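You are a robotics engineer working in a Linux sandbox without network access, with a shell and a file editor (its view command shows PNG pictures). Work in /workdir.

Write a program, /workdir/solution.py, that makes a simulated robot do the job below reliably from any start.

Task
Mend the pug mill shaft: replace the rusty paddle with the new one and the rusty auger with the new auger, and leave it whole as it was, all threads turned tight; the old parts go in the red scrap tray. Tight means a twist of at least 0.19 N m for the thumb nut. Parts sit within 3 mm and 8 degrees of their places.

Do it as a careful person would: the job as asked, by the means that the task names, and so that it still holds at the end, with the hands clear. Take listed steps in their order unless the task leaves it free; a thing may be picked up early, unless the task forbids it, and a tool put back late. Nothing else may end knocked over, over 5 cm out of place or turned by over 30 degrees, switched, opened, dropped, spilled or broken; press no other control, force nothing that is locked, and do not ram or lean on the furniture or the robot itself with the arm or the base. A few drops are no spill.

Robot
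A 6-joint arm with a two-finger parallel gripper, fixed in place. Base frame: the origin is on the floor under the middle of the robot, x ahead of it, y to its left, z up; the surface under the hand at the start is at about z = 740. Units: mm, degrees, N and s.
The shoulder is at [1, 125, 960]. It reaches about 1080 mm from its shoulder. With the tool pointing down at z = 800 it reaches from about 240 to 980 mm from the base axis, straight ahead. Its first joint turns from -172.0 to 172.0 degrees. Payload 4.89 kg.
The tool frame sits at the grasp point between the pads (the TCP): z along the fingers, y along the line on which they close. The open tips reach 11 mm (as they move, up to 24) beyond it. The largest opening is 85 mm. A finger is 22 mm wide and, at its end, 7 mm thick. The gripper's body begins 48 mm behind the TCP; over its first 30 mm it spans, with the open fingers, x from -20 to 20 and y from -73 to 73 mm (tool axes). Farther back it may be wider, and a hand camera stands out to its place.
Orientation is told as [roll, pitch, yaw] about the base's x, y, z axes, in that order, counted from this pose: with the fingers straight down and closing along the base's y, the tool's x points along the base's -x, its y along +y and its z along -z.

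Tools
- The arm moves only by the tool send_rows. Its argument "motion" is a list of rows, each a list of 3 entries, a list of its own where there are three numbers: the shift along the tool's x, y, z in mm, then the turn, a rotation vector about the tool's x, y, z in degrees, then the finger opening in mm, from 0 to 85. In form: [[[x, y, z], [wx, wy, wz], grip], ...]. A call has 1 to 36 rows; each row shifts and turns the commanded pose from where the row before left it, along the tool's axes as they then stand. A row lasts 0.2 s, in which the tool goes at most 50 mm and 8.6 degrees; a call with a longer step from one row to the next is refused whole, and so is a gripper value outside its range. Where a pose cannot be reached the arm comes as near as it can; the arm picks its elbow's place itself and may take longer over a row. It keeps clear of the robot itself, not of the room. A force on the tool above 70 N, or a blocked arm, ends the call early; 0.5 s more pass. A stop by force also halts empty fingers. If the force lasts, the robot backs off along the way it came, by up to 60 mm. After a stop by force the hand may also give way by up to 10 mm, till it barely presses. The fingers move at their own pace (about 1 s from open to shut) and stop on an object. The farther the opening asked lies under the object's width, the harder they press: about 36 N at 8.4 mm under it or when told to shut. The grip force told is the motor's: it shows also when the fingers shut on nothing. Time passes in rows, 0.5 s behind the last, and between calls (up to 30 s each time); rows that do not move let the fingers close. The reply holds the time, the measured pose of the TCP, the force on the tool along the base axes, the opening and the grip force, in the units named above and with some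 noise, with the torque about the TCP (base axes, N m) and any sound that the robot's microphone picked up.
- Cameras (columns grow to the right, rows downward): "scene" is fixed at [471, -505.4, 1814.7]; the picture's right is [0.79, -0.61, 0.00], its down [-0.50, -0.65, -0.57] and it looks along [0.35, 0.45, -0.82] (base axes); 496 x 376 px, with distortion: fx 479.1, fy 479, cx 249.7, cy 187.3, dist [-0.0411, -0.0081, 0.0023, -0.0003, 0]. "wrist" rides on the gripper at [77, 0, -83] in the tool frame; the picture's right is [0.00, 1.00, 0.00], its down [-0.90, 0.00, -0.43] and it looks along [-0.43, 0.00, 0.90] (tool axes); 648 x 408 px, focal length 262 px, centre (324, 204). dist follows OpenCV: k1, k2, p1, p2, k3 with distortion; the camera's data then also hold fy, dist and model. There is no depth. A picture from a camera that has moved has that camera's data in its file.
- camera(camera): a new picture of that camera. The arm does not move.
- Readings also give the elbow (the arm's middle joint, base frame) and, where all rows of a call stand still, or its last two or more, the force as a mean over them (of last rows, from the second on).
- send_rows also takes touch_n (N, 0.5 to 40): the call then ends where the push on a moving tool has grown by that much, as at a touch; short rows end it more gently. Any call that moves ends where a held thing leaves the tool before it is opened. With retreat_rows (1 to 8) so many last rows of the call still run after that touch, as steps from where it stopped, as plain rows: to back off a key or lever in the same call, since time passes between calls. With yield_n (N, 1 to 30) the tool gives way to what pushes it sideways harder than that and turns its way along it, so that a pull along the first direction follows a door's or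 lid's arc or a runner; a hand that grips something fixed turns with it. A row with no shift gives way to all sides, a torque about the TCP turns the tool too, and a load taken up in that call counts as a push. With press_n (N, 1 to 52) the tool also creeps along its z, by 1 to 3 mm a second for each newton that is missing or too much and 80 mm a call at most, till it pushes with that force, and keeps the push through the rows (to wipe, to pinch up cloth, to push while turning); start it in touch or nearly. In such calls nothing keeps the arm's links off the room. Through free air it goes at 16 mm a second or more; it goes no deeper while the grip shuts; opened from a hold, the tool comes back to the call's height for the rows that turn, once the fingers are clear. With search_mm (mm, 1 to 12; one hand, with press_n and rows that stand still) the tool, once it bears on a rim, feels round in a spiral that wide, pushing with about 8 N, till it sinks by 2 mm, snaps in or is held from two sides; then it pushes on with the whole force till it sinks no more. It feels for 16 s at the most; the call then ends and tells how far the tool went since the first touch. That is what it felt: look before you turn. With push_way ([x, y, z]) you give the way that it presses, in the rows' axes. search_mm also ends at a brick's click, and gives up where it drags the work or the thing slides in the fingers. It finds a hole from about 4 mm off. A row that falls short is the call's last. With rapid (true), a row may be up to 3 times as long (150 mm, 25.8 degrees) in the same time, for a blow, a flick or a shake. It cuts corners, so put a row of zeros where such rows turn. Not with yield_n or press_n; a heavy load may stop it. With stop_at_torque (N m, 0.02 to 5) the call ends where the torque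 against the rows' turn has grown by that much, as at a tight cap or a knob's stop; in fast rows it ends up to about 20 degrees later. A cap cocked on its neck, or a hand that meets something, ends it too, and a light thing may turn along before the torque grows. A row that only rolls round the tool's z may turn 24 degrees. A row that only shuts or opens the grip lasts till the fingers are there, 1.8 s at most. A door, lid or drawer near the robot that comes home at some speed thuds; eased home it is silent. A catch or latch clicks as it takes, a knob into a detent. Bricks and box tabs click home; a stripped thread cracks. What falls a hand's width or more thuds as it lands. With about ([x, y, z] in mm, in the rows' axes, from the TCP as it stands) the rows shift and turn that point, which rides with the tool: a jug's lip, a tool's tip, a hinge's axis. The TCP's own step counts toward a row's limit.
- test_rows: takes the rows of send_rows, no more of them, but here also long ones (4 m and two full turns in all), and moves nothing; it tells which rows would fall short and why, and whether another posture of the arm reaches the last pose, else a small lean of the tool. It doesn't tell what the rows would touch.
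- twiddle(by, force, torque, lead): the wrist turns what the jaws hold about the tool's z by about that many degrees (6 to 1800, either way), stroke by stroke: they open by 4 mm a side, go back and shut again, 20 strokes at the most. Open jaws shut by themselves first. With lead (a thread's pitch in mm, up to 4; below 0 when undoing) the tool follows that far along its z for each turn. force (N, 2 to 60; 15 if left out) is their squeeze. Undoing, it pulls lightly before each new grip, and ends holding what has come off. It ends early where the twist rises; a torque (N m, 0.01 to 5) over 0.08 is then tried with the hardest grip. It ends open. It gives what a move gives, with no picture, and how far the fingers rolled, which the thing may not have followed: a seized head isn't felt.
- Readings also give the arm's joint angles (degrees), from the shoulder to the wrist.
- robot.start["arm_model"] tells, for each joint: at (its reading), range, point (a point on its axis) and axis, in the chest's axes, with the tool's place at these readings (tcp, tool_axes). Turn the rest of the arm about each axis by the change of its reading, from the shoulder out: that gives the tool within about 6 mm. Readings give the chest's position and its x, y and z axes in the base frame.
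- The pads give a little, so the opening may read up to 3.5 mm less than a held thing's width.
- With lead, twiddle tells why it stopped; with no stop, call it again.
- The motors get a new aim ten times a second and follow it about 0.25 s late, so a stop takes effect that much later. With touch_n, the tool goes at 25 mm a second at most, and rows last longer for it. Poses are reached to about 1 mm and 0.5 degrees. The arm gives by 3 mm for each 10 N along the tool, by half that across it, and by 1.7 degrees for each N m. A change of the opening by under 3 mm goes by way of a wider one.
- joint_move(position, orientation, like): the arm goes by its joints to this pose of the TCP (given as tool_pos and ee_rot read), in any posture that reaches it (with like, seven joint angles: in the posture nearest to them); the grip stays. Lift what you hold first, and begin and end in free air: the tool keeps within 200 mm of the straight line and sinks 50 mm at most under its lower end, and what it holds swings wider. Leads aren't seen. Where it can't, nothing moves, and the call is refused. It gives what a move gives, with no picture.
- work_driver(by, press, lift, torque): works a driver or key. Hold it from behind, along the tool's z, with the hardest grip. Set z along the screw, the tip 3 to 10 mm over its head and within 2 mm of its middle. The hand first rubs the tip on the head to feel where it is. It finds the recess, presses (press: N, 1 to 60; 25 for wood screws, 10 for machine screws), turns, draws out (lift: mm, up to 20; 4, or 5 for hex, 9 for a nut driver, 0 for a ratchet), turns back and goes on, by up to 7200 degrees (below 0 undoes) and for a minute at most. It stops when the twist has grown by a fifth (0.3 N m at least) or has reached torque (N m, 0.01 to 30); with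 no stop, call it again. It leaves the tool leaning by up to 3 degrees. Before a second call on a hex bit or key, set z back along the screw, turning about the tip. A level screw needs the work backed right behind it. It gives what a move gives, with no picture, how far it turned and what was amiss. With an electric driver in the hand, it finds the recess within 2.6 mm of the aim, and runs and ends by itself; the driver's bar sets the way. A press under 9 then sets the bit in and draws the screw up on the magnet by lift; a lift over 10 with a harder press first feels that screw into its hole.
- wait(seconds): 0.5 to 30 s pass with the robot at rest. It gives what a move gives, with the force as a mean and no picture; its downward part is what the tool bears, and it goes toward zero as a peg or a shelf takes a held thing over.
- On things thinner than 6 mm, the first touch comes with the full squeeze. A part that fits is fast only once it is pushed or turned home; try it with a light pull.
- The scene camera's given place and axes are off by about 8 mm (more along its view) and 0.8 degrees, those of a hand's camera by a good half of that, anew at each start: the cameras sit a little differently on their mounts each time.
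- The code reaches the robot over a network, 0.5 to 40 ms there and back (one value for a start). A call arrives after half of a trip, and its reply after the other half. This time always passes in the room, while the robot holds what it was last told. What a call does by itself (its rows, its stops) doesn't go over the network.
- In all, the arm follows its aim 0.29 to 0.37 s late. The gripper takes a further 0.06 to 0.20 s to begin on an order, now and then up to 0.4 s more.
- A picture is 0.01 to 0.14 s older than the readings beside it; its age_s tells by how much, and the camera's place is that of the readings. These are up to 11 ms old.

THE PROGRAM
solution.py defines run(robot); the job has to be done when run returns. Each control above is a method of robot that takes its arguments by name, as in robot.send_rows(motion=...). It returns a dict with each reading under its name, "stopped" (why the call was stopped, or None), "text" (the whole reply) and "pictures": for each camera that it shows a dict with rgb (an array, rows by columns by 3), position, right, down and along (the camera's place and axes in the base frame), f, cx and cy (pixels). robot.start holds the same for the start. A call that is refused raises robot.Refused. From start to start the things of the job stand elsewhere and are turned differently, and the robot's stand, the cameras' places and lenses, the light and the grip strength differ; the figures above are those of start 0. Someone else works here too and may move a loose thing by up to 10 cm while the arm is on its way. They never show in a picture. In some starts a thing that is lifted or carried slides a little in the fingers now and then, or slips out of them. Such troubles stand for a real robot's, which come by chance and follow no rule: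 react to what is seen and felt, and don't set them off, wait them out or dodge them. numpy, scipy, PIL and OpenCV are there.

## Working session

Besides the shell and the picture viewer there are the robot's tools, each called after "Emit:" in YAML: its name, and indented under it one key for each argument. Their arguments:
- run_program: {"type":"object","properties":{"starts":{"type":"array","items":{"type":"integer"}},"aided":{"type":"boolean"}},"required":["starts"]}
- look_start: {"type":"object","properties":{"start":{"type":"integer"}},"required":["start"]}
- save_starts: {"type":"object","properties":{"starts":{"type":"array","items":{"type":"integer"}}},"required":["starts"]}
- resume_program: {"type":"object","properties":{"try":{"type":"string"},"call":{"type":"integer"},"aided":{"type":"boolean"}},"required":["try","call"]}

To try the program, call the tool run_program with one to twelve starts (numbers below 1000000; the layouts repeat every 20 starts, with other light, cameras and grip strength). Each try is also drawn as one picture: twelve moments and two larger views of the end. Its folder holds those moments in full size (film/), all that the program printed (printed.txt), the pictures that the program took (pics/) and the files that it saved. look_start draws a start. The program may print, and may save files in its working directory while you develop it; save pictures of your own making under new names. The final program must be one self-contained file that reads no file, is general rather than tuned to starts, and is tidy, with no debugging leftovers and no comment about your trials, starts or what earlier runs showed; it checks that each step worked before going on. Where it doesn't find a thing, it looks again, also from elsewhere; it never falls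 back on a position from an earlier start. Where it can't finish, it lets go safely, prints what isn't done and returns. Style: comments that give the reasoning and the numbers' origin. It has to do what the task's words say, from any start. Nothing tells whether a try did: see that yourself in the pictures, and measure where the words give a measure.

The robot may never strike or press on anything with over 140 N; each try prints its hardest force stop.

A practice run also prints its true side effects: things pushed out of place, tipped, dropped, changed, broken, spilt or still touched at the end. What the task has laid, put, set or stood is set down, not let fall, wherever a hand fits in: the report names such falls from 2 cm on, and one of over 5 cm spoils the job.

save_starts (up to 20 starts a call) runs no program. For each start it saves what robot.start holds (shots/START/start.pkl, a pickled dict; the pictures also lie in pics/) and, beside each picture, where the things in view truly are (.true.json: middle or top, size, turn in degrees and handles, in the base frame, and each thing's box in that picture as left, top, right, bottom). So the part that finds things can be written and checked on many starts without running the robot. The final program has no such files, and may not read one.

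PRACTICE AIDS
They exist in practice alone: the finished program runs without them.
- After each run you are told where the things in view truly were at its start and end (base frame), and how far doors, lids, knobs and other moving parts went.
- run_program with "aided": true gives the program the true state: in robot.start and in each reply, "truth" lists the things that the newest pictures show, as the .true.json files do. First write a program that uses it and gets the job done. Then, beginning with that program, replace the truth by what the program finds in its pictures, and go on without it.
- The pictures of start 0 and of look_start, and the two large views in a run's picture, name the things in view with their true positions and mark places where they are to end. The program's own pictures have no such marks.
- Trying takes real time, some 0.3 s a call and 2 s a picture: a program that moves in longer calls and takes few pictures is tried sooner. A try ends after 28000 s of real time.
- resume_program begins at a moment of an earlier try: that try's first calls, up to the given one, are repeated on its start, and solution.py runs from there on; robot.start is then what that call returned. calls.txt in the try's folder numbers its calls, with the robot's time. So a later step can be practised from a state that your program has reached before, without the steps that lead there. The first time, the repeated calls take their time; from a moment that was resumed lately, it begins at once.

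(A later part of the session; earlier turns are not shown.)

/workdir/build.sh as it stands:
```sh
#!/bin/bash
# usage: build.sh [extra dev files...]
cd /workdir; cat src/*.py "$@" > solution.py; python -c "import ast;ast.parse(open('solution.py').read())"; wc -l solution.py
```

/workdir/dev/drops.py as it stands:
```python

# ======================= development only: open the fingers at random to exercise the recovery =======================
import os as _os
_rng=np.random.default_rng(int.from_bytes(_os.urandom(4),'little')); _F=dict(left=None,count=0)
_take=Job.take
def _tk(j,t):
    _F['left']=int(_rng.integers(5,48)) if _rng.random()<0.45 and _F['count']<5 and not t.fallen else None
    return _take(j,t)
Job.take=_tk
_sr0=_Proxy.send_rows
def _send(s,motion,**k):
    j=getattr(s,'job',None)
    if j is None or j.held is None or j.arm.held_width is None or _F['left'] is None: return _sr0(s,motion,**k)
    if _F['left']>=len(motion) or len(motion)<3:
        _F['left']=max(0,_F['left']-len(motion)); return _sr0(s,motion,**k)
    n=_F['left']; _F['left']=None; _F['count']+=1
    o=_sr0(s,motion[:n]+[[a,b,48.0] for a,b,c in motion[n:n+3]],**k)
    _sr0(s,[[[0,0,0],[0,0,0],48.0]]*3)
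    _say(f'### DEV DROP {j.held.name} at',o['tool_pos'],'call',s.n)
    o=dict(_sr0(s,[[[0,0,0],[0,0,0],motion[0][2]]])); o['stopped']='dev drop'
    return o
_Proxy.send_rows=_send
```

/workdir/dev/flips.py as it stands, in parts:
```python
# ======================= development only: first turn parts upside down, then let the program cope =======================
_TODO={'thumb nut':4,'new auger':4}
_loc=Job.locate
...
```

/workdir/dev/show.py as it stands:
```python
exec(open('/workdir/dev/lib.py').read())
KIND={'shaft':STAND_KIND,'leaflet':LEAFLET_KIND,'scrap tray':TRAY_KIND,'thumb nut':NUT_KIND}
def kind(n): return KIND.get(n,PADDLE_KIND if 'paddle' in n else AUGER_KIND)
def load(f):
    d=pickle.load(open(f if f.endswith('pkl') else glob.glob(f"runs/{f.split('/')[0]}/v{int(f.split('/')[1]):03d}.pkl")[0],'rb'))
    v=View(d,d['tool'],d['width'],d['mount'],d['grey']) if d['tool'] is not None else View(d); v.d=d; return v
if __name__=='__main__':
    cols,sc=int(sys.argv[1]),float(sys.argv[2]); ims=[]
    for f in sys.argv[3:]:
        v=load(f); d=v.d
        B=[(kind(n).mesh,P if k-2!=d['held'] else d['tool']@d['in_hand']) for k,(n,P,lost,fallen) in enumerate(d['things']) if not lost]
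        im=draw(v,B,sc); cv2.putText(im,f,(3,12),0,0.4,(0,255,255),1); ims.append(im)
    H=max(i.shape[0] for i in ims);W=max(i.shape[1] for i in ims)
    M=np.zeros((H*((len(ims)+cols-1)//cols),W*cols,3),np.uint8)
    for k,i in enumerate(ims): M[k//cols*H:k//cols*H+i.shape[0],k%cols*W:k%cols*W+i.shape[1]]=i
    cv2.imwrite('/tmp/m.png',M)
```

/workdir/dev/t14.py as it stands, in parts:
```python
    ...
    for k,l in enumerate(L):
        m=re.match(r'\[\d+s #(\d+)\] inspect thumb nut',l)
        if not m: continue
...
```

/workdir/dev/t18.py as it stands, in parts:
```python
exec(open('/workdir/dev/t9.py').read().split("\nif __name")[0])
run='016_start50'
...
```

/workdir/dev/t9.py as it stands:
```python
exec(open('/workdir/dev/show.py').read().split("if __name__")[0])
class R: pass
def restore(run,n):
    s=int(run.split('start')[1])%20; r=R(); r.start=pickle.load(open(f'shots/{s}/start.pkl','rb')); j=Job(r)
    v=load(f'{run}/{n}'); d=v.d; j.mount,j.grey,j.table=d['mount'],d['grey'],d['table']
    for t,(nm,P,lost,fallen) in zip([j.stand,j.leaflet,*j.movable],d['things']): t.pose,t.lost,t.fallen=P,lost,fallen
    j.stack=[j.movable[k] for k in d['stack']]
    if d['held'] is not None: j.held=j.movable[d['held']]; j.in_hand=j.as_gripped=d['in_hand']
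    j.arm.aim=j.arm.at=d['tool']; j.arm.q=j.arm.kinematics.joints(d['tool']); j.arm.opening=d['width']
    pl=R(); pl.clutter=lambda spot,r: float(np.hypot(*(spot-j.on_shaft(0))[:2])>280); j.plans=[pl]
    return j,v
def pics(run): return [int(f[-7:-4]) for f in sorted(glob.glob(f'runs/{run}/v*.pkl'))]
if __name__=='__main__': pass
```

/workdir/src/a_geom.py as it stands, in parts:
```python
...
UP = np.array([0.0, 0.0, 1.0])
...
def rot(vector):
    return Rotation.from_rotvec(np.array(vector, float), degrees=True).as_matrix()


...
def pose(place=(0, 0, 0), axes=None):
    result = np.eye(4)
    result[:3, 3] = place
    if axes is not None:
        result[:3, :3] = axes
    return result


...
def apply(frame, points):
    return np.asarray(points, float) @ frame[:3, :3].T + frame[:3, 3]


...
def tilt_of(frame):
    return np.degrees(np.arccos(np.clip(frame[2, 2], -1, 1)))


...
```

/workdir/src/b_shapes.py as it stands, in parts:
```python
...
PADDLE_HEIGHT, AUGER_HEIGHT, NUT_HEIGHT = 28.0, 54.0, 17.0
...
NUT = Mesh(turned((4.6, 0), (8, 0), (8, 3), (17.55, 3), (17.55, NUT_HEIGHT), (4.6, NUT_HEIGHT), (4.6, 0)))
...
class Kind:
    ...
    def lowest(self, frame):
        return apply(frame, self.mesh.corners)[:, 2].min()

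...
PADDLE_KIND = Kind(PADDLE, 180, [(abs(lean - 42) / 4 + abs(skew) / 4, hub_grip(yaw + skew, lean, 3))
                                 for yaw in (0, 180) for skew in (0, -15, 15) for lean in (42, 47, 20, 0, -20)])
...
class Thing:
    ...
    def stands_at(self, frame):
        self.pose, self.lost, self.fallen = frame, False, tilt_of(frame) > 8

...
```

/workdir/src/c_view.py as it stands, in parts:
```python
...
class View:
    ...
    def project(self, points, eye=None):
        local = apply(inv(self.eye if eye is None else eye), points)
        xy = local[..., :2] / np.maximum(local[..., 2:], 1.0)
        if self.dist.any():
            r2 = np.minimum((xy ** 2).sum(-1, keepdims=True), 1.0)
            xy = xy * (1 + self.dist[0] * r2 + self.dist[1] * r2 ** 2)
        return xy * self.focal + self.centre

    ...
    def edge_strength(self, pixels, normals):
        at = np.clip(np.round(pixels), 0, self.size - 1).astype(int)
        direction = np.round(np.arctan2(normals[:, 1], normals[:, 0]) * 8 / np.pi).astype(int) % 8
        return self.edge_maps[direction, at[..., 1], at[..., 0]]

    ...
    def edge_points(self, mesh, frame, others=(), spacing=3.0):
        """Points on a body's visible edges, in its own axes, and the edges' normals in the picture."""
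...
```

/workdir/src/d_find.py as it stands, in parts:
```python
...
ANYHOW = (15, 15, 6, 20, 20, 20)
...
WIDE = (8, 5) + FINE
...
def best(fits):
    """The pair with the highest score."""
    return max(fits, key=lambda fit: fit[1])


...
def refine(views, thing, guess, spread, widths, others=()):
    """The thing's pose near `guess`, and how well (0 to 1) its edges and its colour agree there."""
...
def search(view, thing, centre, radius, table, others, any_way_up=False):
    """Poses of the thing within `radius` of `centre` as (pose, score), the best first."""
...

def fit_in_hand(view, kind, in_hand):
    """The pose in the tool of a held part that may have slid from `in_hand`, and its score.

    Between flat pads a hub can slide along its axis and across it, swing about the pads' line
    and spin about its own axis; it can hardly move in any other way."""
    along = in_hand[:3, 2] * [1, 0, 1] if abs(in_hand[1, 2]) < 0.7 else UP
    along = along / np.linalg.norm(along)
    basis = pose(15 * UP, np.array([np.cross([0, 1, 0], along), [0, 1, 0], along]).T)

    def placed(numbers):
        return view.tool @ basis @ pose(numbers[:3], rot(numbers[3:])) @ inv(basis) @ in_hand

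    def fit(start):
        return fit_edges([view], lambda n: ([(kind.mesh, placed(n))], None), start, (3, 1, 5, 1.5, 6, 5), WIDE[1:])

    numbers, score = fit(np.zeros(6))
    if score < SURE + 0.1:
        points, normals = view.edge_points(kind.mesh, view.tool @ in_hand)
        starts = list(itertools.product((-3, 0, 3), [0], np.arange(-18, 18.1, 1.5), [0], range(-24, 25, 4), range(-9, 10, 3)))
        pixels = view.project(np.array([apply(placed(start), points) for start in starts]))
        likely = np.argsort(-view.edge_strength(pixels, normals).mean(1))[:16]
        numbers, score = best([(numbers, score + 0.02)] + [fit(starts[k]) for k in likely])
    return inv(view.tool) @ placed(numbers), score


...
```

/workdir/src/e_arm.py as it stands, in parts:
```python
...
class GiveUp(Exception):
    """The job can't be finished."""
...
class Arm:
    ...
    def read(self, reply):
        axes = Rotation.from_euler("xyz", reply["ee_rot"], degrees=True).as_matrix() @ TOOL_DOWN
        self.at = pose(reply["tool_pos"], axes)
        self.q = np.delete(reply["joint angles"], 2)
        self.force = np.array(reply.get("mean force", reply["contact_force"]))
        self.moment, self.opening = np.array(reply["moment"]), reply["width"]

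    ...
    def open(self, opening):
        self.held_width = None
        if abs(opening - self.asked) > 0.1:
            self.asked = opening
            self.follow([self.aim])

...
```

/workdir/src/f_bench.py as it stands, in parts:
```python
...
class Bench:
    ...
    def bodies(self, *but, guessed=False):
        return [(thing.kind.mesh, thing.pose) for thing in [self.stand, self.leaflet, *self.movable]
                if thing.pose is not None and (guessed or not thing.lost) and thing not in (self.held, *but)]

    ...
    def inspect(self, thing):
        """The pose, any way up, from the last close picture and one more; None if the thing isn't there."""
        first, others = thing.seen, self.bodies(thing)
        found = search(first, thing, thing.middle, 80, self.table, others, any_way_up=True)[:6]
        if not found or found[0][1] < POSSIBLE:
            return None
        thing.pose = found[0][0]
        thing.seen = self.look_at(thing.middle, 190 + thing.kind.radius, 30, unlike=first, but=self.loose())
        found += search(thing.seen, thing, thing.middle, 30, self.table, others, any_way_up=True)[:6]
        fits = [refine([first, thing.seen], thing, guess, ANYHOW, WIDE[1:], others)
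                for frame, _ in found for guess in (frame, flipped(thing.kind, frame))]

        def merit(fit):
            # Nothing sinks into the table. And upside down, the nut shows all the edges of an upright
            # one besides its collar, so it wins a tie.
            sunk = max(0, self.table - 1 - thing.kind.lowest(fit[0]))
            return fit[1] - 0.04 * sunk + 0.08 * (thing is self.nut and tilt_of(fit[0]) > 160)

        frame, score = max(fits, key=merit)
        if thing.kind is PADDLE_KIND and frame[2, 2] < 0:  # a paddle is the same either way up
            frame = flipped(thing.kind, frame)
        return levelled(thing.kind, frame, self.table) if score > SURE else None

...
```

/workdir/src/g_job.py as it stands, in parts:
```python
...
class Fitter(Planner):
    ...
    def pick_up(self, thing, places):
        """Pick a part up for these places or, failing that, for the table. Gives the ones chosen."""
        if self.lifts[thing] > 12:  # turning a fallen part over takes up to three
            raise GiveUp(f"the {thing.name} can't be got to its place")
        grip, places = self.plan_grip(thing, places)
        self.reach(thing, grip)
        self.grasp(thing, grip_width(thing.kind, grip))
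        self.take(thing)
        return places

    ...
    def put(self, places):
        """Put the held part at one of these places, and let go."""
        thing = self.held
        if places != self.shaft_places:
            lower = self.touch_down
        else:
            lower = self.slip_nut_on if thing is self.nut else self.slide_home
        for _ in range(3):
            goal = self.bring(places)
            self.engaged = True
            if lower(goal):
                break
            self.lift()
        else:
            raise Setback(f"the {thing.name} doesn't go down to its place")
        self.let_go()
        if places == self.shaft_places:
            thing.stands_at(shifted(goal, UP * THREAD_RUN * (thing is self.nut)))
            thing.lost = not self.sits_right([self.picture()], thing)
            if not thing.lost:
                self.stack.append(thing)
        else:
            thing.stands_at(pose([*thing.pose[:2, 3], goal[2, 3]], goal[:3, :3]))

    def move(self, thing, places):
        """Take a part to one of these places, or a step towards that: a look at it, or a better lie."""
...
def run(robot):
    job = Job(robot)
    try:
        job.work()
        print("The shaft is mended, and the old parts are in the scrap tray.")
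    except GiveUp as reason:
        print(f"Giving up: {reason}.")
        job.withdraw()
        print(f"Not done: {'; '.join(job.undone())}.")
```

View /tmp/m.png

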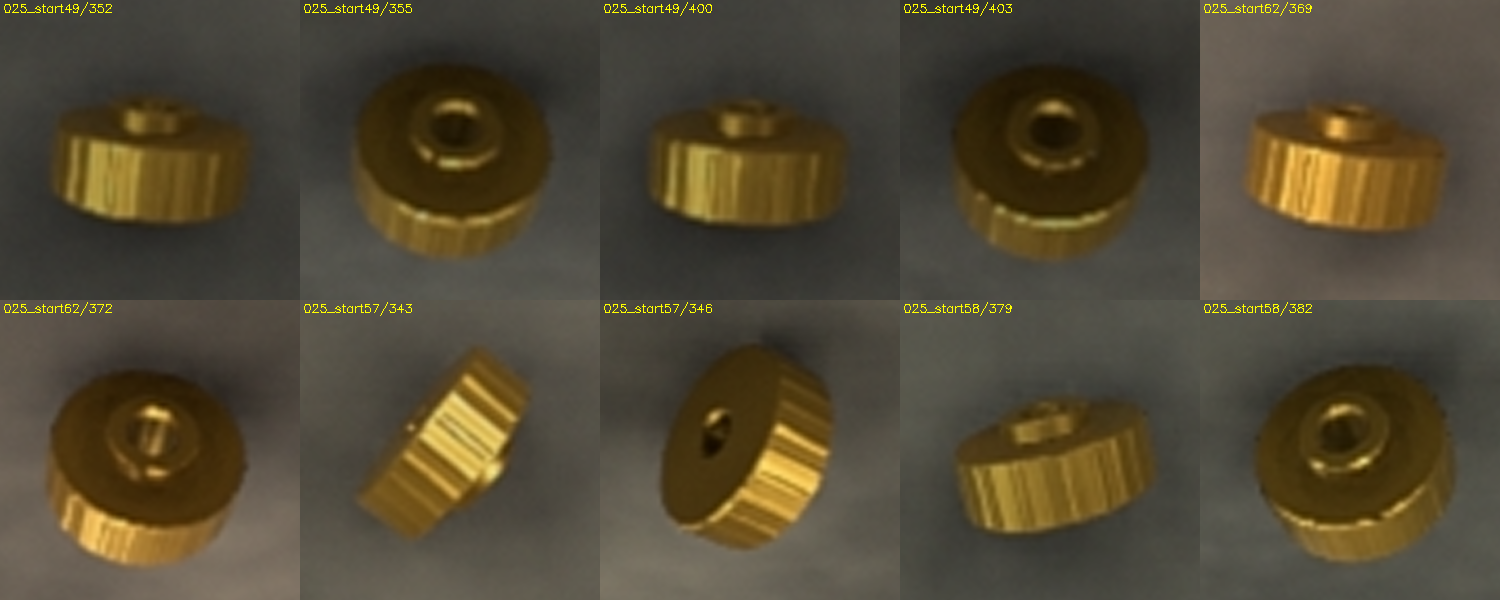

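```bash
cd /workdir && cat > dev/t22.py <<'E'
exec(open('/workdir/dev/t9.py').read().split("\nif __name")[0])
import re
for log in sorted(glob.glob('runs/01[3-6]_*/log.txt')+glob.glob('runs/02[45]_*/log.txt')):
    run=log.split('/')[1]; P=pics(run)
    for n in map(int,re.findall(r'#(\d+)\] inspect thumb nut',open(log).read())):
        if P[-1]==n: continue
        j,a=restore(run,n); b=load(f'{run}/{P[P.index(n)+1]}'); t=[t for t in a.d['truth'] if t['name']=='thumb nut']
        if not t or b.tool is None: continue
        c=np.array(t[0]['centre']); th=j.nut; others=j.bodies(th)
        if c[2]<700 or np.linalg.norm(b.project(c)-b.centre)>40: continue
        found=search(a,th,c,30,j.table,others,True)[:3]+search(b,th,c,30,j.table,others,True)[:3]
        f,s=best(refine([a,b],th,g,ANYHOW,WIDE[1:],others) for g,_ in found)
        out=[]
        for h in (f,f@pose(20*UP,rot([180,0,0]))):
            e=[]
            for v in (a,b):
                p,nm=v.edge_points(NUT,h,others,1.0); r=np.hypot(*p[:,:2].T); k=(r>7)&(r<9)
                e.extend(v.edge_strength(v.project(apply(h,p[k])),nm[k]))
            out.append(f'tilt {tilt_of(h):3.0f} err {np.linalg.norm(apply(h,th.kind.middle)-c-[0,0,j.table-739.5]):.1f} n {len(e):3d} mean {np.mean(e) if e else 0:.2f}')
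        print(run,n,'true',t[0]['tilt'],f'{s:.2f}',' || '.join(out),flush=True)
E
timeout 550 python dev/t22.py
```

```text
014_start25 70 true 0 0.82 tilt   0 err 0.8 n   0 mean 0.00 || tilt 180 err 3.5 n 189 mean 0.26
014_start31 67 true 180 0.81 tilt   1 err 3.9 n   0 mean 0.00 || tilt 179 err 1.2 n 180 mean 0.78
014_start32 63 true 0 0.76 tilt   2 err 0.7 n   0 mean 0.00 || tilt 178 err 2.8 n 181 mean 0.27
014_start33 72 true 180 0.84 tilt 180 err 0.8 n 176 mean 0.82 || tilt   0 err 3.6 n   0 mean 0.00
014_start34 67 true 0 0.87 tilt   1 err 0.7 n   0 mean 0.00 || tilt 179 err 3.4 n 185 mean 0.22
014_start35 277 true 0 0.87 tilt   1 err 0.8 n   0 mean 0.00 || tilt 179 err 3.6 n 191 mean 0.23
014_start36 65 true 180 0.80 tilt   1 err 4.2 n   0 mean 0.00 || tilt 179 err 1.8 n 185 mean 0.71
015_start42 251 true 0 0.87 tilt   1 err 0.7 n   0 mean 0.00 || tilt 179 err 3.3 n 179 mean 0.26
016_start45 97 true 0 0.84 tilt   0 err 0.6 n   0 mean 0.00 || tilt 180 err 3.4 n 178 mean 0.26
016_start47 285 true 0 0.81 tilt   1 err 0.6 n   0 mean 0.00 || tilt 179 err 3.3 n 186 mean 0.26
016_start48 70 true 0 0.85 tilt   0 err 0.6 n   0 mean 0.00 || tilt 180 err 3.1 n 183 mean 0.27
016_start50 68 true 180 0.80 tilt   1 err 4.4 n   0 mean 0.00 || tilt 179 err 1.6 n 177 mean 0.74
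016_start51 71 true 180 0.76 tilt   1 err 3.6 n   0 mean 0.00 || tilt 179 err 1.2 n 173 mean 0.71
016_start51 322 true 180 0.77 tilt   1 err 3.7 n   0 mean 0.00 || tilt 179 err 1.2 n 173 mean 0.71
016_start51 346 true 90 0.77 tilt  91 err 1.2 n  16 mean 0.95 || tilt  89 err 3.5 n 159 mean 0.42
016_start51 372 true 0 0.75 tilt   4 err 1.2 n   0 mean 0.00 || tilt 176 err 2.3 n 173 mean 0.25
016_start52 64 true 0 0.78 tilt   1 err 1.0 n   0 mean 0.00 || tilt 179 err 3.4 n 181 mean 0.28
016_start56 66 true 0 0.86 tilt   1 err 0.2 n   0 mean 0.00 || tilt 179 err 3.1 n 183 mean 0.23
024_start1108 63 true 0 0.78 tilt   1 err 0.5 n   0 mean 0.00 || tilt 179 err 3.5 n 188 mean 0.28
024_start1108 258 true 0 0.80 tilt   1 err 0.5 n   0 mean 0.00 || tilt 179 err 3.1 n 188 mean 0.26
024_start49 261 true 0 0.81 tilt   1 err 0.9 n   0 mean 0.00 || tilt 179 err 3.3 n 177 mean 0.28
024_start62 262 true 0 0.83 tilt   1 err 0.8 n   0 mean 0.00 || tilt 179 err 2.9 n 185 mean 0.23
025_start49 352 true 90 0.75 tilt  89 err 0.8 n 160 mean 0.79 || tilt  91 err 3.3 n   8 mean 0.97
025_start49 376 true 0 0.82 tilt   1 err 0.8 n   0 mean 0.00 || tilt 179 err 3.2 n 178 mean 0.27
025_start49 400 true 90 0.77 tilt  90 err 4.0 n   0 mean 0.00 || tilt  90 err 1.3 n 161 mean 0.80
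025_start57 317 true 180 0.80 tilt 179 err 1.4 n 174 mean 0.79 || tilt   1 err 4.3 n   0 mean 0.00
025_start57 343 true 90 0.71 tilt  91 err 0.7 n  23 mean 0.84 || tilt  89 err 3.2 n 154 mean 0.50
025_start58 379 true 90 0.77 tilt  90 err 1.2 n 158 mean 0.81 || tilt  90 err 3.9 n   0 mean 0.00
025_start58 406 true 180 0.84 tilt 179 err 1.1 n 170 mean 0.82 || tilt   1 err 4.1 n   0 mean 0.00
025_start58 430 true 90 0.80 tilt  90 err 0.7 n  11 mean 0.96 || tilt  90 err 3.1 n 158 mean 0.38
025_start62 369 true 90 0.76 tilt  89 err 4.3 n   0 mean 0.00 || tilt  91 err 1.4 n 168 mean 0.75
025_start62 393 true 0 0.82 tilt   2 err 0.8 n   0 mean 0.00 || tilt 178 err 2.9 n 185 mean 0.22
025_start62 416 true 180 0.81 tilt 179 err 1.6 n 174 mean 0.75 || tilt   1 err 4.3 n   0 mean 0.00
025_start62 445 true 90 0.79 tilt  90 err 1.7 n  11 mean 0.95 || tilt  90 err 2.0 n 165 mean 0.37
```

```bash
cd /workdir && python - <<'E'
def sub(p,a,b):
    s=open(p).read(); assert s.count(a)==1,(p,a,s.count(a)); open(p,'w').write(s.replace(a,b))
sub('src/d_find.py','''def fit_in_hand(view, kind, in_hand):
''','''def with_collar(views, frame, others):
    """The nut's pose, turned over if its collar is on the other face. Its outline hardly tells that."""
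    def evidence(guess):
        total = 0.0
        for view in views:
            points, normals = view.edge_points(NUT, guess, others, spacing=1)
            collar = np.abs(np.hypot(*points[:, :2].T) - 8) < 1
            # The edges of a collar read 0.7 and more; a plain face reads 0.2 to 0.5 there.
            total += (view.edge_strength(view.project(apply(guess, points[collar])), normals[collar]) - 0.55).sum()
        return total

    return max((frame, frame @ pose((NUT_HEIGHT + 3) * UP, rot([180, 0, 0]))), key=evidence)


def fit_in_hand(view, kind, in_hand):
''')
s=open('src/f_bench.py').read()
a=s.index("\n        def merit(fit):"); b=s.index("        if thing.kind is PADDLE_KIND and frame[2, 2] < 0:")
s=s[:a]+'''        # Nothing sinks into the table, so each mm of that counts against a fit.
        frame, score = max(fits, key=lambda fit: fit[1] - 0.04 * max(0, self.table - 1 - thing.kind.lowest(fit[0])))
        if thing is self.nut:
            frame = with_collar([first, thing.seen], frame, others)
'''+s[b:]
open('src/f_bench.py','w').write(s)
sub('src/g_job.py','''        if self.lifts[thing] > 12:  # turning a fallen part over takes up to three
            raise GiveUp(f"the {thing.name} can't be got to its place")
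''','''        if self.lifts[thing] > 15:  # turning a fallen part over takes up to three
            raise GiveUp(f"the {thing.name} can't be got to its place")
        if self.lifts[thing] % 5 == 4:  # it may be the wrong way up: lay it down and look it over
            places = self.righting_places
''')
sub('src/g_job.py','''            thing.stands_at(pose([*thing.pose[:2, 3], goal[2, 3]], goal[:3, :3]))
''','''            thing.stands_at(pose([*thing.pose[:2, 3], goal[2, 3]], goal[:3, :3]))
            thing.fallen = places == self.righting_places
''')
sub('src/g_job.py','''    except GiveUp as reason:
        print(f"Giving up: {reason}.")
''','''    except Exception as reason:  # GiveUp, or anything unforeseen: the hand must not stay in the work
        print(f"Giving up: {reason}.")
''')
E
./build.sh dev/wrap.py dev/drops.py
```

```text
2127 solution.py
```

Emit:
run_program:
  starts: [59,60,61,63,64,65,66,68,70,71]
  aided: true

```text
start 59: the program ran to its end; ended at 814 s after 425 calls; force stops 0; side effects: none; picture: runs/026_start59/film.png
truly, at the start (base frame, mm): paddle middle [650.0, 100.0, 794.0], turned -90.0 degrees; paddle middle [650.0, 100.0, 822.0], turned 0.0 degrees; paddle middle [868.0, 109.0, 754.0], turned 36.0 degrees; paddle middle [650.0, 100.0, 878.0], turned 0.0 degrees; auger middle [653.0, -110.0, 767.0], turned -171.0 degrees; thumb nut middle [650.0, 100.0, 955.0], turned -90.0 degrees; rusty paddle middle [650.0, 100.0, 850.0], turned -90.0 degrees; rusty auger middle [650.0, 100.0, 919.0], turned -90.0 degrees; red scrap tray top [650.0, 410.0, 744.0], turned -90.0 degrees
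truly, at the end (base frame, mm): paddle middle [650.0, 100.0, 794.0], turned -90.0 degrees; paddle middle [650.0, 100.0, 822.0], turned 0.0 degrees; paddle middle [650.0, 100.0, 850.0], turned 90.0 degrees; paddle middle [650.0, 100.0, 878.0], turned 0.0 degrees; auger middle [650.0, 100.0, 919.0], turned -90.0 degrees; thumb nut middle [650.0, 100.0, 955.0], turned -76.0 degrees; rusty paddle middle [651.0, 359.0, 758.0], turned 165.0 degrees; rusty auger middle [682.0, 442.0, 771.0], turned -150.0 degrees; red scrap tray top [650.0, 410.0, 744.0], turned -90.0 degrees
### DEV DROP rusty auger at [649.1, 100.4, 1035.6] call 73
Setback: the rusty auger slipped out of the fingers.
### DEV DROP rusty auger at [664.7, 134.0, 1039.2] call 95
Setback: the rusty auger slipped out of the fingers.
### DEV DROP rusty paddle at [650.6, 90.5, 918.2] call 147
Setback: the rusty paddle slipped out of the fingers.
### DEV DROP new paddle at [860.4, 104.7, 812.9] call 194
Setback: the new paddle slipped out of the fingers.
### DEV DROP new paddle at [646.4, 89.6, 1037.6] call 217
Setback: the new paddle slipped out of the fingers.
The shaft is mended, and the old parts are in the scrap tray.
end t 814.3 calls 425 pics 53 cpu 91

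start 60: the program ran to its end; ended at 608 s after 324 calls; force stops 0; side effects: none; picture: runs/026_start60/film.png
truly, at the start (base frame, mm): paddle middle [800.0, 100.0, 794.0], turned -90.0 degrees; paddle middle [800.0, 100.0, 822.0], turned 0.0 degrees; paddle middle [683.0, -99.0, 754.0], turned 152.0 degrees; paddle middle [800.0, 100.0, 878.0], turned 0.0 degrees; auger middle [915.0, -47.0, 767.0], turned -73.0 degrees; thumb nut middle [800.0, 100.0, 955.0], turned -90.0 degrees; rusty paddle middle [800.0, 100.0, 850.0], turned -90.0 degrees; rusty auger middle [800.0, 100.0, 919.0], turned -90.0 degrees; red scrap tray top [800.0, 410.0, 744.0], turned -90.0 degrees
truly, at the end (base frame, mm): paddle middle [800.0, 100.0, 794.0], turned -90.0 degrees; paddle middle [800.0, 100.0, 822.0], turned 0.0 degrees; paddle middle [800.0, 100.0, 850.0], turned -89.0 degrees; paddle middle [800.0, 100.0, 878.0], turned 0.0 degrees; auger middle [800.0, 100.0, 919.0], turned -90.0 degrees; thumb nut middle [800.0, 100.0, 955.0], turned -110.0 degrees; rusty paddle middle [791.0, 362.0, 758.0], turned 165.0 degrees; rusty auger middle [833.0, 440.0, 771.0], turned -151.0 degrees; red scrap tray top [800.0, 410.0, 744.0], turned -90.0 degrees
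Setback: the new paddle has moved.
### DEV DROP thumb nut at [800.7, 99.1, 987.0] call 249
The shaft is mended, and the old parts are in the scrap tray.
end t 607.5 calls 324 pics 39 cpu 25

start 61: the program ran to its end; ended at 825 s after 420 calls; force stops 0; side effects: pug worn paddle was dropped, not set down; picture: runs/026_start61/film.png
truly, at the start (base frame, mm): paddle middle [389.0, 672.0, 794.0], turned -45.0 degrees; paddle middle [389.0, 672.0, 822.0], turned 45.0 degrees; paddle middle [343.0, 537.0, 754.0], turned -45.0 degrees; paddle middle [389.0, 672.0, 878.0], turned 45.0 degrees; auger middle [641.0, 444.0, 767.0], turned -60.0 degrees; thumb nut middle [389.0, 672.0, 955.0], turned -45.0 degrees; rusty paddle middle [389.0, 672.0, 850.0], turned -45.0 degrees; rusty auger middle [389.0, 672.0, 919.0], turned -45.0 degrees; red scrap tray top [170.0, 891.0, 744.0], turned -45.0 degrees
truly, at the end (base frame, mm): paddle middle [389.0, 672.0, 794.0], turned -45.0 degrees; paddle middle [389.0, 672.0, 822.0], turned 45.0 degrees; paddle middle [389.0, 672.0, 878.0], turned -135.0 degrees; paddle middle [389.0, 671.0, 850.0], turned 135.0 degrees; auger middle [389.0, 671.0, 919.0], turned -45.0 degrees; thumb nut middle [389.0, 672.0, 955.0], turned -54.0 degrees; rusty paddle middle [120.0, 855.0, 758.0], turned -42.0 degrees; rusty auger middle [220.0, 888.0, 771.0], turned -104.0 degrees; red scrap tray top [169.0, 890.0, 744.0], turned -45.0 degrees
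### DEV DROP good paddle at [414.2, 483.9, 988.8] call 98
Setback: the good paddle slipped out of the fingers.
### DEV DROP rusty paddle at [134.8, 865.0, 878.7] call 122
Setback: the rusty paddle slipped out of the fingers.
### DEV DROP new paddle at [497.0, 484.5, 866.8] call 146
Setback: the new paddle slipped out of the fingers.
### DEV DROP new paddle at [419.8, 625.9, 1015.8] call 169
Setback: the new paddle slipped out of the fingers.
Setback: the good paddle has moved.
### DEV DROP good paddle at [495.1, 499.2, 884.7] call 266
Setback: the good paddle slipped out of the fingers.
The shaft is mended, and the old parts are in the scrap tray.
end t 824.6 calls 420 pics 61 cpu 125

start 63: the program ran to its end; ended at 791 s after 432 calls; force stops 0; side effects: none; picture: runs/026_start63/film.png
truly, at the start (base frame, mm): paddle middle [389.0, 742.0, 794.0], turned -45.0 degrees; paddle middle [389.0, 742.0, 822.0], turned 45.0 degrees; paddle middle [582.0, 702.0, 754.0], turned -37.0 degrees; paddle middle [389.0, 742.0, 878.0], turned 45.0 degrees; auger middle [510.0, 628.0, 767.0], turned 132.0 degrees; thumb nut middle [389.0, 742.0, 955.0], turned -45.0 degrees; rusty paddle middle [389.0, 742.0, 850.0], turned -45.0 degrees; rusty auger middle [389.0, 742.0, 919.0], turned -45.0 degrees; red scrap tray top [170.0, 962.0, 744.0], turned -45.0 degrees
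truly, at the end (base frame, mm): paddle middle [389.0, 742.0, 794.0], turned -45.0 degrees; paddle middle [389.0, 742.0, 822.0], turned 45.0 degrees; paddle middle [389.0, 743.0, 850.0], turned -45.0 degrees; paddle middle [389.0, 743.0, 878.0], turned 45.0 degrees; auger middle [389.0, 743.0, 919.0], turned 135.0 degrees; thumb nut middle [389.0, 742.0, 955.0], turned -104.0 degrees; rusty paddle middle [135.0, 995.0, 758.0], turned -121.0 degrees; rusty auger middle [217.0, 959.0, 771.0], turned -105.0 degrees; red scrap tray top [170.0, 962.0, 744.0], turned -45.0 degrees
### DEV DROP good paddle at [379.8, 736.6, 994.4] call 96
Setback: the good paddle slipped out of the fingers.
Setback: the fingers didn't get the new paddle.
### DEV DROP new auger at [508.9, 628.1, 843.6] call 253
Setback: the new auger slipped out of the fingers.
### DEV DROP new auger at [386.7, 743.1, 1033.7] call 280
Setback: the new auger slipped out of the fingers.
The shaft is mended, and the old parts are in the scrap tray.
end t 791.3 calls 432 pics 54 cpu 62

start 64: the program ran to its end; ended at 730 s after 364 calls; force stops 0; side effects: none; picture: runs/026_start64/film.png
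truly, at the start (base frame, mm): paddle middle [800.0, 50.0, 794.0], turned -90.0 degrees; paddle middle [800.0, 50.0, 822.0], turned 0.0 degrees; paddle middle [758.0, -203.0, 754.0], turned 53.0 degrees; paddle middle [800.0, 50.0, 878.0], turned 0.0 degrees; auger middle [892.0, -127.0, 767.0], turned -34.0 degrees; thumb nut middle [800.0, 50.0, 955.0], turned -90.0 degrees; rusty paddle middle [800.0, 50.0, 850.0], turned -90.0 degrees; rusty auger middle [800.0, 50.0, 919.0], turned -90.0 degrees; red scrap tray top [800.0, 360.0, 744.0], turned -90.0 degrees
truly, at the end (base frame, mm): paddle middle [800.0, 50.0, 794.0], turned -90.0 degrees; paddle middle [800.0, 50.0, 822.0], turned 0.0 degrees; paddle middle [800.0, 50.0, 850.0], turned 89.0 degrees; paddle middle [800.0, 50.0, 878.0], turned 0.0 degrees; auger middle [800.0, 50.0, 919.0], turned 90.0 degrees; thumb nut middle [800.0, 50.0, 955.0], turned -69.0 degrees; rusty paddle middle [762.0, 344.0, 758.0], turned -90.0 degrees; rusty auger middle [832.0, 389.0, 771.0], turned -150.0 degrees; red scrap tray top [800.0, 360.0, 744.0], turned -90.0 degrees
### DEV DROP thumb nut at [625.0, 81.2, 910.3] call 56
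Setback: the thumb nut slipped out of the fingers.
### DEV DROP good paddle at [573.5, -118.3, 826.7] call 102
Setback: the good paddle slipped out of the fingers.
### DEV DROP rusty paddle at [800.6, 58.2, 972.9] call 126
Setback: the rusty paddle slipped out of the fingers.
### DEV DROP rusty paddle at [800.0, 42.7, 1009.0] call 146
Setback: the rusty paddle slipped out of the fingers.
### DEV DROP rusty paddle at [801.2, 41.3, 968.6] call 164
Setback: the rusty paddle slipped out of the fingers.
The shaft is mended, and the old parts are in the scrap tray.
end t 729.7 calls 364 pics 47 cpu 54

start 65: the program ran to its end; ended at 857 s after 456 calls; force stops 0; side effects: none; picture: runs/026_start65/film.png
truly, at the start (base frame, mm): paddle middle [601.0, -530.0, 794.0], turned -135.0 degrees; paddle middle [601.0, -530.0, 822.0], turned -45.0 degrees; paddle middle [394.0, -430.0, 754.0], turned -27.0 degrees; paddle middle [601.0, -530.0, 878.0], turned -45.0 degrees; auger middle [503.0, -711.0, 767.0], turned 128.0 degrees; thumb nut middle [601.0, -530.0, 955.0], turned -135.0 degrees; rusty paddle middle [601.0, -530.0, 850.0], turned -135.0 degrees; rusty auger middle [601.0, -530.0, 919.0], turned -135.0 degrees; red scrap tray top [820.0, -311.0, 744.0], turned -135.0 degrees
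truly, at the end (base frame, mm): paddle middle [601.0, -530.0, 794.0], turned -135.0 degrees; paddle middle [601.0, -530.0, 822.0], turned -45.0 degrees; paddle middle [601.0, -530.0, 850.0], turned 45.0 degrees; paddle middle [601.0, -530.0, 878.0], turned -45.0 degrees; auger middle [600.0, -530.0, 919.0], turned -135.0 degrees; thumb nut middle [601.0, -530.0, 955.0], turned -169.0 degrees; rusty paddle middle [845.0, -281.0, 758.0], turned 167.0 degrees; rusty auger middle [819.0, -356.0, 771.0], turned 159.0 degrees; red scrap tray top [820.0, -311.0, 744.0], turned -135.0 degrees
### DEV DROP rusty paddle at [700.3, -397.5, 1016.6] call 112
Setback: the rusty paddle slipped out of the fingers.
### DEV DROP rusty paddle at [704.8, -430.0, 870.0] call 133
Setback: the rusty paddle slipped out of the fingers.
Setback: the rusty paddle slipped out of the fingers.
### DEV DROP rusty paddle at [842.7, -269.6, 827.8] call 231
Setback: the rusty paddle slipped out of the fingers.
Setback: the new paddle slipped out of the fingers.
The shaft is mended, and the old parts are in the scrap tray.
end t 857.4 calls 455 pics 63 cpu 109

start 66: the program ran to its end; ended at 851 s after 430 calls; force stops 0; side effects: none; picture: runs/026_start66/film.png
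truly, at the start (base frame, mm): paddle middle [700.0, 450.0, 794.0], turned -90.0 degrees; paddle middle [700.0, 450.0, 822.0], turned 0.0 degrees; paddle middle [773.0, 270.0, 754.0], turned -130.0 degrees; paddle middle [700.0, 450.0, 878.0], turned 0.0 degrees; auger middle [931.0, 478.0, 767.0], turned -176.0 degrees; thumb nut middle [700.0, 450.0, 955.0], turned -90.0 degrees; rusty paddle middle [700.0, 450.0, 850.0], turned -90.0 degrees; rusty auger middle [700.0, 450.0, 919.0], turned -90.0 degrees; red scrap tray top [700.0, 760.0, 744.0], turned -90.0 degrees
truly, at the end (base frame, mm): paddle middle [700.0, 450.0, 794.0], turned -90.0 degrees; paddle middle [700.0, 450.0, 822.0], turned 0.0 degrees; paddle middle [700.0, 450.0, 850.0], turned -90.0 degrees; paddle middle [700.0, 450.0, 878.0], turned 0.0 degrees; auger middle [700.0, 449.0, 919.0], turned 91.0 degrees; thumb nut middle [700.0, 450.0, 955.0], turned -105.0 degrees; rusty paddle middle [687.0, 808.0, 758.0], turned -166.0 degrees; rusty auger middle [732.0, 728.0, 771.0], turned 180.0 degrees; red scrap tray top [700.0, 760.0, 744.0], turned -90.0 degrees
### DEV DROP rusty auger at [713.2, 725.3, 865.6] call 80
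Setback: the rusty auger slipped out of the fingers.
### DEV DROP good paddle at [672.7, 377.2, 1007.3] call 106
Setback: the good paddle slipped out of the fingers.
### DEV DROP good paddle at [691.2, 449.6, 998.1] call 121
Setback: the good paddle slipped out of the fingers.
### DEV DROP good paddle at [417.2, 409.8, 869.2] call 141
Setback: the good paddle slipped out of the fingers.
### DEV DROP rusty auger at [726.2, 725.7, 812.1] call 172
The shaft is mended, and the old parts are in the scrap tray.
end t 850.8 calls 430 pics 59 cpu 89

start 68: the program ran to its end; ended at 813 s after 448 calls; force stops 0; side effects: none; picture: runs/026_start68/film.png
truly, at the start (base frame, mm): paddle middle [247.0, -813.0, 794.0], turned -135.0 degrees; paddle middle [247.0, -813.0, 822.0], turned -45.0 degrees; paddle middle [66.0, -860.0, 754.0], turned -106.0 degrees; paddle middle [247.0, -813.0, 878.0], turned -45.0 degrees; auger middle [404.0, -893.0, 767.0], turned -127.0 degrees; thumb nut middle [247.0, -813.0, 955.0], turned -135.0 degrees; rusty paddle middle [247.0, -813.0, 850.0], turned -135.0 degrees; rusty auger middle [247.0, -813.0, 919.0], turned -135.0 degrees; red scrap tray top [467.0, -594.0, 744.0], turned -135.0 degrees
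truly, at the end (base frame, mm): paddle middle [247.0, -813.0, 794.0], turned -135.0 degrees; paddle middle [247.0, -813.0, 822.0], turned -45.0 degrees; paddle middle [248.0, -813.0, 850.0], turned -135.0 degrees; paddle middle [248.0, -813.0, 878.0], turned -45.0 degrees; auger middle [247.0, -813.0, 919.0], turned -135.0 degrees; thumb nut middle [247.0, -813.0, 955.0], turned 24.0 degrees; rusty paddle middle [425.0, -620.0, 758.0], turned -60.0 degrees; rusty auger middle [511.0, -597.0, 771.0], turned -45.0 degrees; red scrap tray top [467.0, -594.0, 744.0], turned -135.0 degrees
### DEV DROP good paddle at [241.2, -806.2, 944.7] call 90
Setback: the good paddle slipped out of the fingers.
### DEV DROP new paddle at [254.0, -806.3, 945.9] call 162
Setback: the new paddle slipped out of the fingers.
### DEV DROP thumb nut at [241.6, -797.3, 1005.6] call 248
Setback: the thumb nut slipped out of the fingers.
Setback: the thumb nut slipped out of the fingers.
### DEV DROP thumb nut at [208.2, -586.3, 813.6] call 334
Setback: the thumb nut slipped out of the fingers.
### DEV DROP thumb nut at [207.9, -585.1, 811.7] call 357
Setback: the thumb nut slipped out of the fingers.
The shaft is mended, and the old parts are in the scrap tray.
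end t 812.5 calls 448 pics 64 cpu 53

start 70: the program ran to its end; ended at 886 s after 448 calls; force stops 0; side effects: pug worn paddle was dropped, not set down; pug paddle3 was dropped, not set down; picture: runs/026_start70/film.png
truly, at the start (base frame, mm): paddle middle [601.0, -460.0, 794.0], turned -135.0 degrees; paddle middle [601.0, -460.0, 822.0], turned -45.0 degrees; paddle middle [352.0, -512.0, 754.0], turned 89.0 degrees; paddle middle [601.0, -460.0, 878.0], turned -45.0 degrees; auger middle [562.0, -674.0, 767.0], turned -57.0 degrees; thumb nut middle [601.0, -460.0, 955.0], turned -135.0 degrees; rusty paddle middle [601.0, -460.0, 850.0], turned -135.0 degrees; rusty auger middle [601.0, -460.0, 919.0], turned -135.0 degrees; red scrap tray top [820.0, -240.0, 744.0], turned -135.0 degrees
truly, at the end (base frame, mm): paddle middle [601.0, -460.0, 794.0], turned -135.0 degrees; paddle middle [601.0, -460.0, 822.0], turned -45.0 degrees; paddle middle [602.0, -460.0, 850.0], turned -135.0 degrees; paddle middle [601.0, -460.0, 878.0], turned -45.0 degrees; auger middle [601.0, -460.0, 919.0], turned 45.0 degrees; thumb nut middle [601.0, -460.0, 955.0], turned -153.0 degrees; rusty paddle middle [855.0, -208.0, 758.0], turned 150.0 degrees; rusty auger middle [818.0, -288.0, 771.0], turned 165.0 degrees; red scrap tray top [820.0, -240.0, 744.0], turned -135.0 degrees
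### DEV DROP good paddle at [449.4, -333.7, 800.7] call 100
Setback: the good paddle slipped out of the fingers.
### DEV DROP rusty paddle at [734.6, -314.9, 970.6] call 124
Setback: the rusty paddle slipped out of the fingers.
Setback: the fingers didn't get the rusty paddle.
### DEV DROP rusty paddle at [381.1, -631.2, 1019.2] call 188
Setback: the rusty paddle slipped out of the fingers.
### DEV DROP new paddle at [369.8, -518.4, 856.7] call 232
Setback: the new paddle slipped out of the fingers.
### DEV DROP good paddle at [532.8, -409.6, 1028.4] call 288
Setback: the good paddle slipped out of the fingers.
The shaft is mended, and the old parts are in the scrap tray.
end t 885.9 calls 448 pics 63 cpu 130

start 71: the program ran to its end; ended at 656 s after 341 calls; force stops 0; side effects: none; picture: runs/026_start71/film.png
truly, at the start (base frame, mm): paddle middle [350.0, -700.0, 794.0], turned -180.0 degrees; paddle middle [350.0, -700.0, 822.0], turned -90.0 degrees; paddle middle [170.0, -525.0, 754.0], turned -162.0 degrees; paddle middle [350.0, -700.0, 878.0], turned -90.0 degrees; auger middle [34.0, -800.0, 767.0], turned 35.0 degrees; thumb nut middle [350.0, -700.0, 955.0], turned 180.0 degrees; rusty paddle middle [350.0, -700.0, 850.0], turned 180.0 degrees; rusty auger middle [350.0, -700.0, 919.0], turned -180.0 degrees; red scrap tray top [660.0, -700.0, 744.0], turned -180.0 degrees
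truly, at the end (base frame, mm): paddle middle [350.0, -700.0, 794.0], turned 180.0 degrees; paddle middle [350.0, -700.0, 822.0], turned -90.0 degrees; paddle middle [350.0, -700.0, 850.0], turned 1.0 degrees; paddle middle [350.0, -700.0, 878.0], turned -90.0 degrees; auger middle [350.0, -700.0, 919.0], turned 180.0 degrees; thumb nut middle [350.0, -700.0, 955.0], turned 171.0 degrees; rusty paddle middle [708.0, -702.0, 758.0], turned 105.0 degrees; rusty auger middle [627.0, -733.0, 771.0], turned 120.0 degrees; red scrap tray top [660.0, -700.0, 744.0], turned 180.0 degrees
### DEV DROP rusty auger at [625.4, -730.3, 833.7] call 79
Setback: the rusty auger slipped out of the fingers.
### DEV DROP new paddle at [265.7, -624.2, 1028.9] call 147
Setback: the new paddle slipped out of the fingers.
### DEV DROP new paddle at [341.1, -700.4, 944.8] call 187
Setback: the new paddle slipped out of the fingers.
### DEV DROP good paddle at [349.2, -693.6, 979.8] call 222
Setback: the good paddle slipped out of the fingers.
The shaft is mended, and the old parts are in the scrap tray.
end t 655.7 calls 341 pics 47 cpu 60
```

```bash
cd /workdir; ls; cat build.sh; wc -l src/*.py; ls runs | tail -15
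```

```text
build.sh
dev
dump.py
pics
runs
shots
solution.py
src
start0
#!/bin/bash
# usage: build.sh [extra dev files...]
cd /workdir; cat src/*.py "$@" > solution.py; python -c "import ast;ast.parse(open('solution.py').read())"; wc -l solution.py
  187 src/a_geom.py
  128 src/b_shapes.py
  208 src/c_view.py
  245 src/d_find.py
  310 src/e_arm.py
  291 src/f_bench.py
  650 src/g_job.py
 2019 total
024_start62
025_start49
025_start57
025_start58
025_start62
026_start59
026_start60
026_start61
026_start63
026_start64
026_start65
026_start66
026_start68
026_start70
026_start71
```

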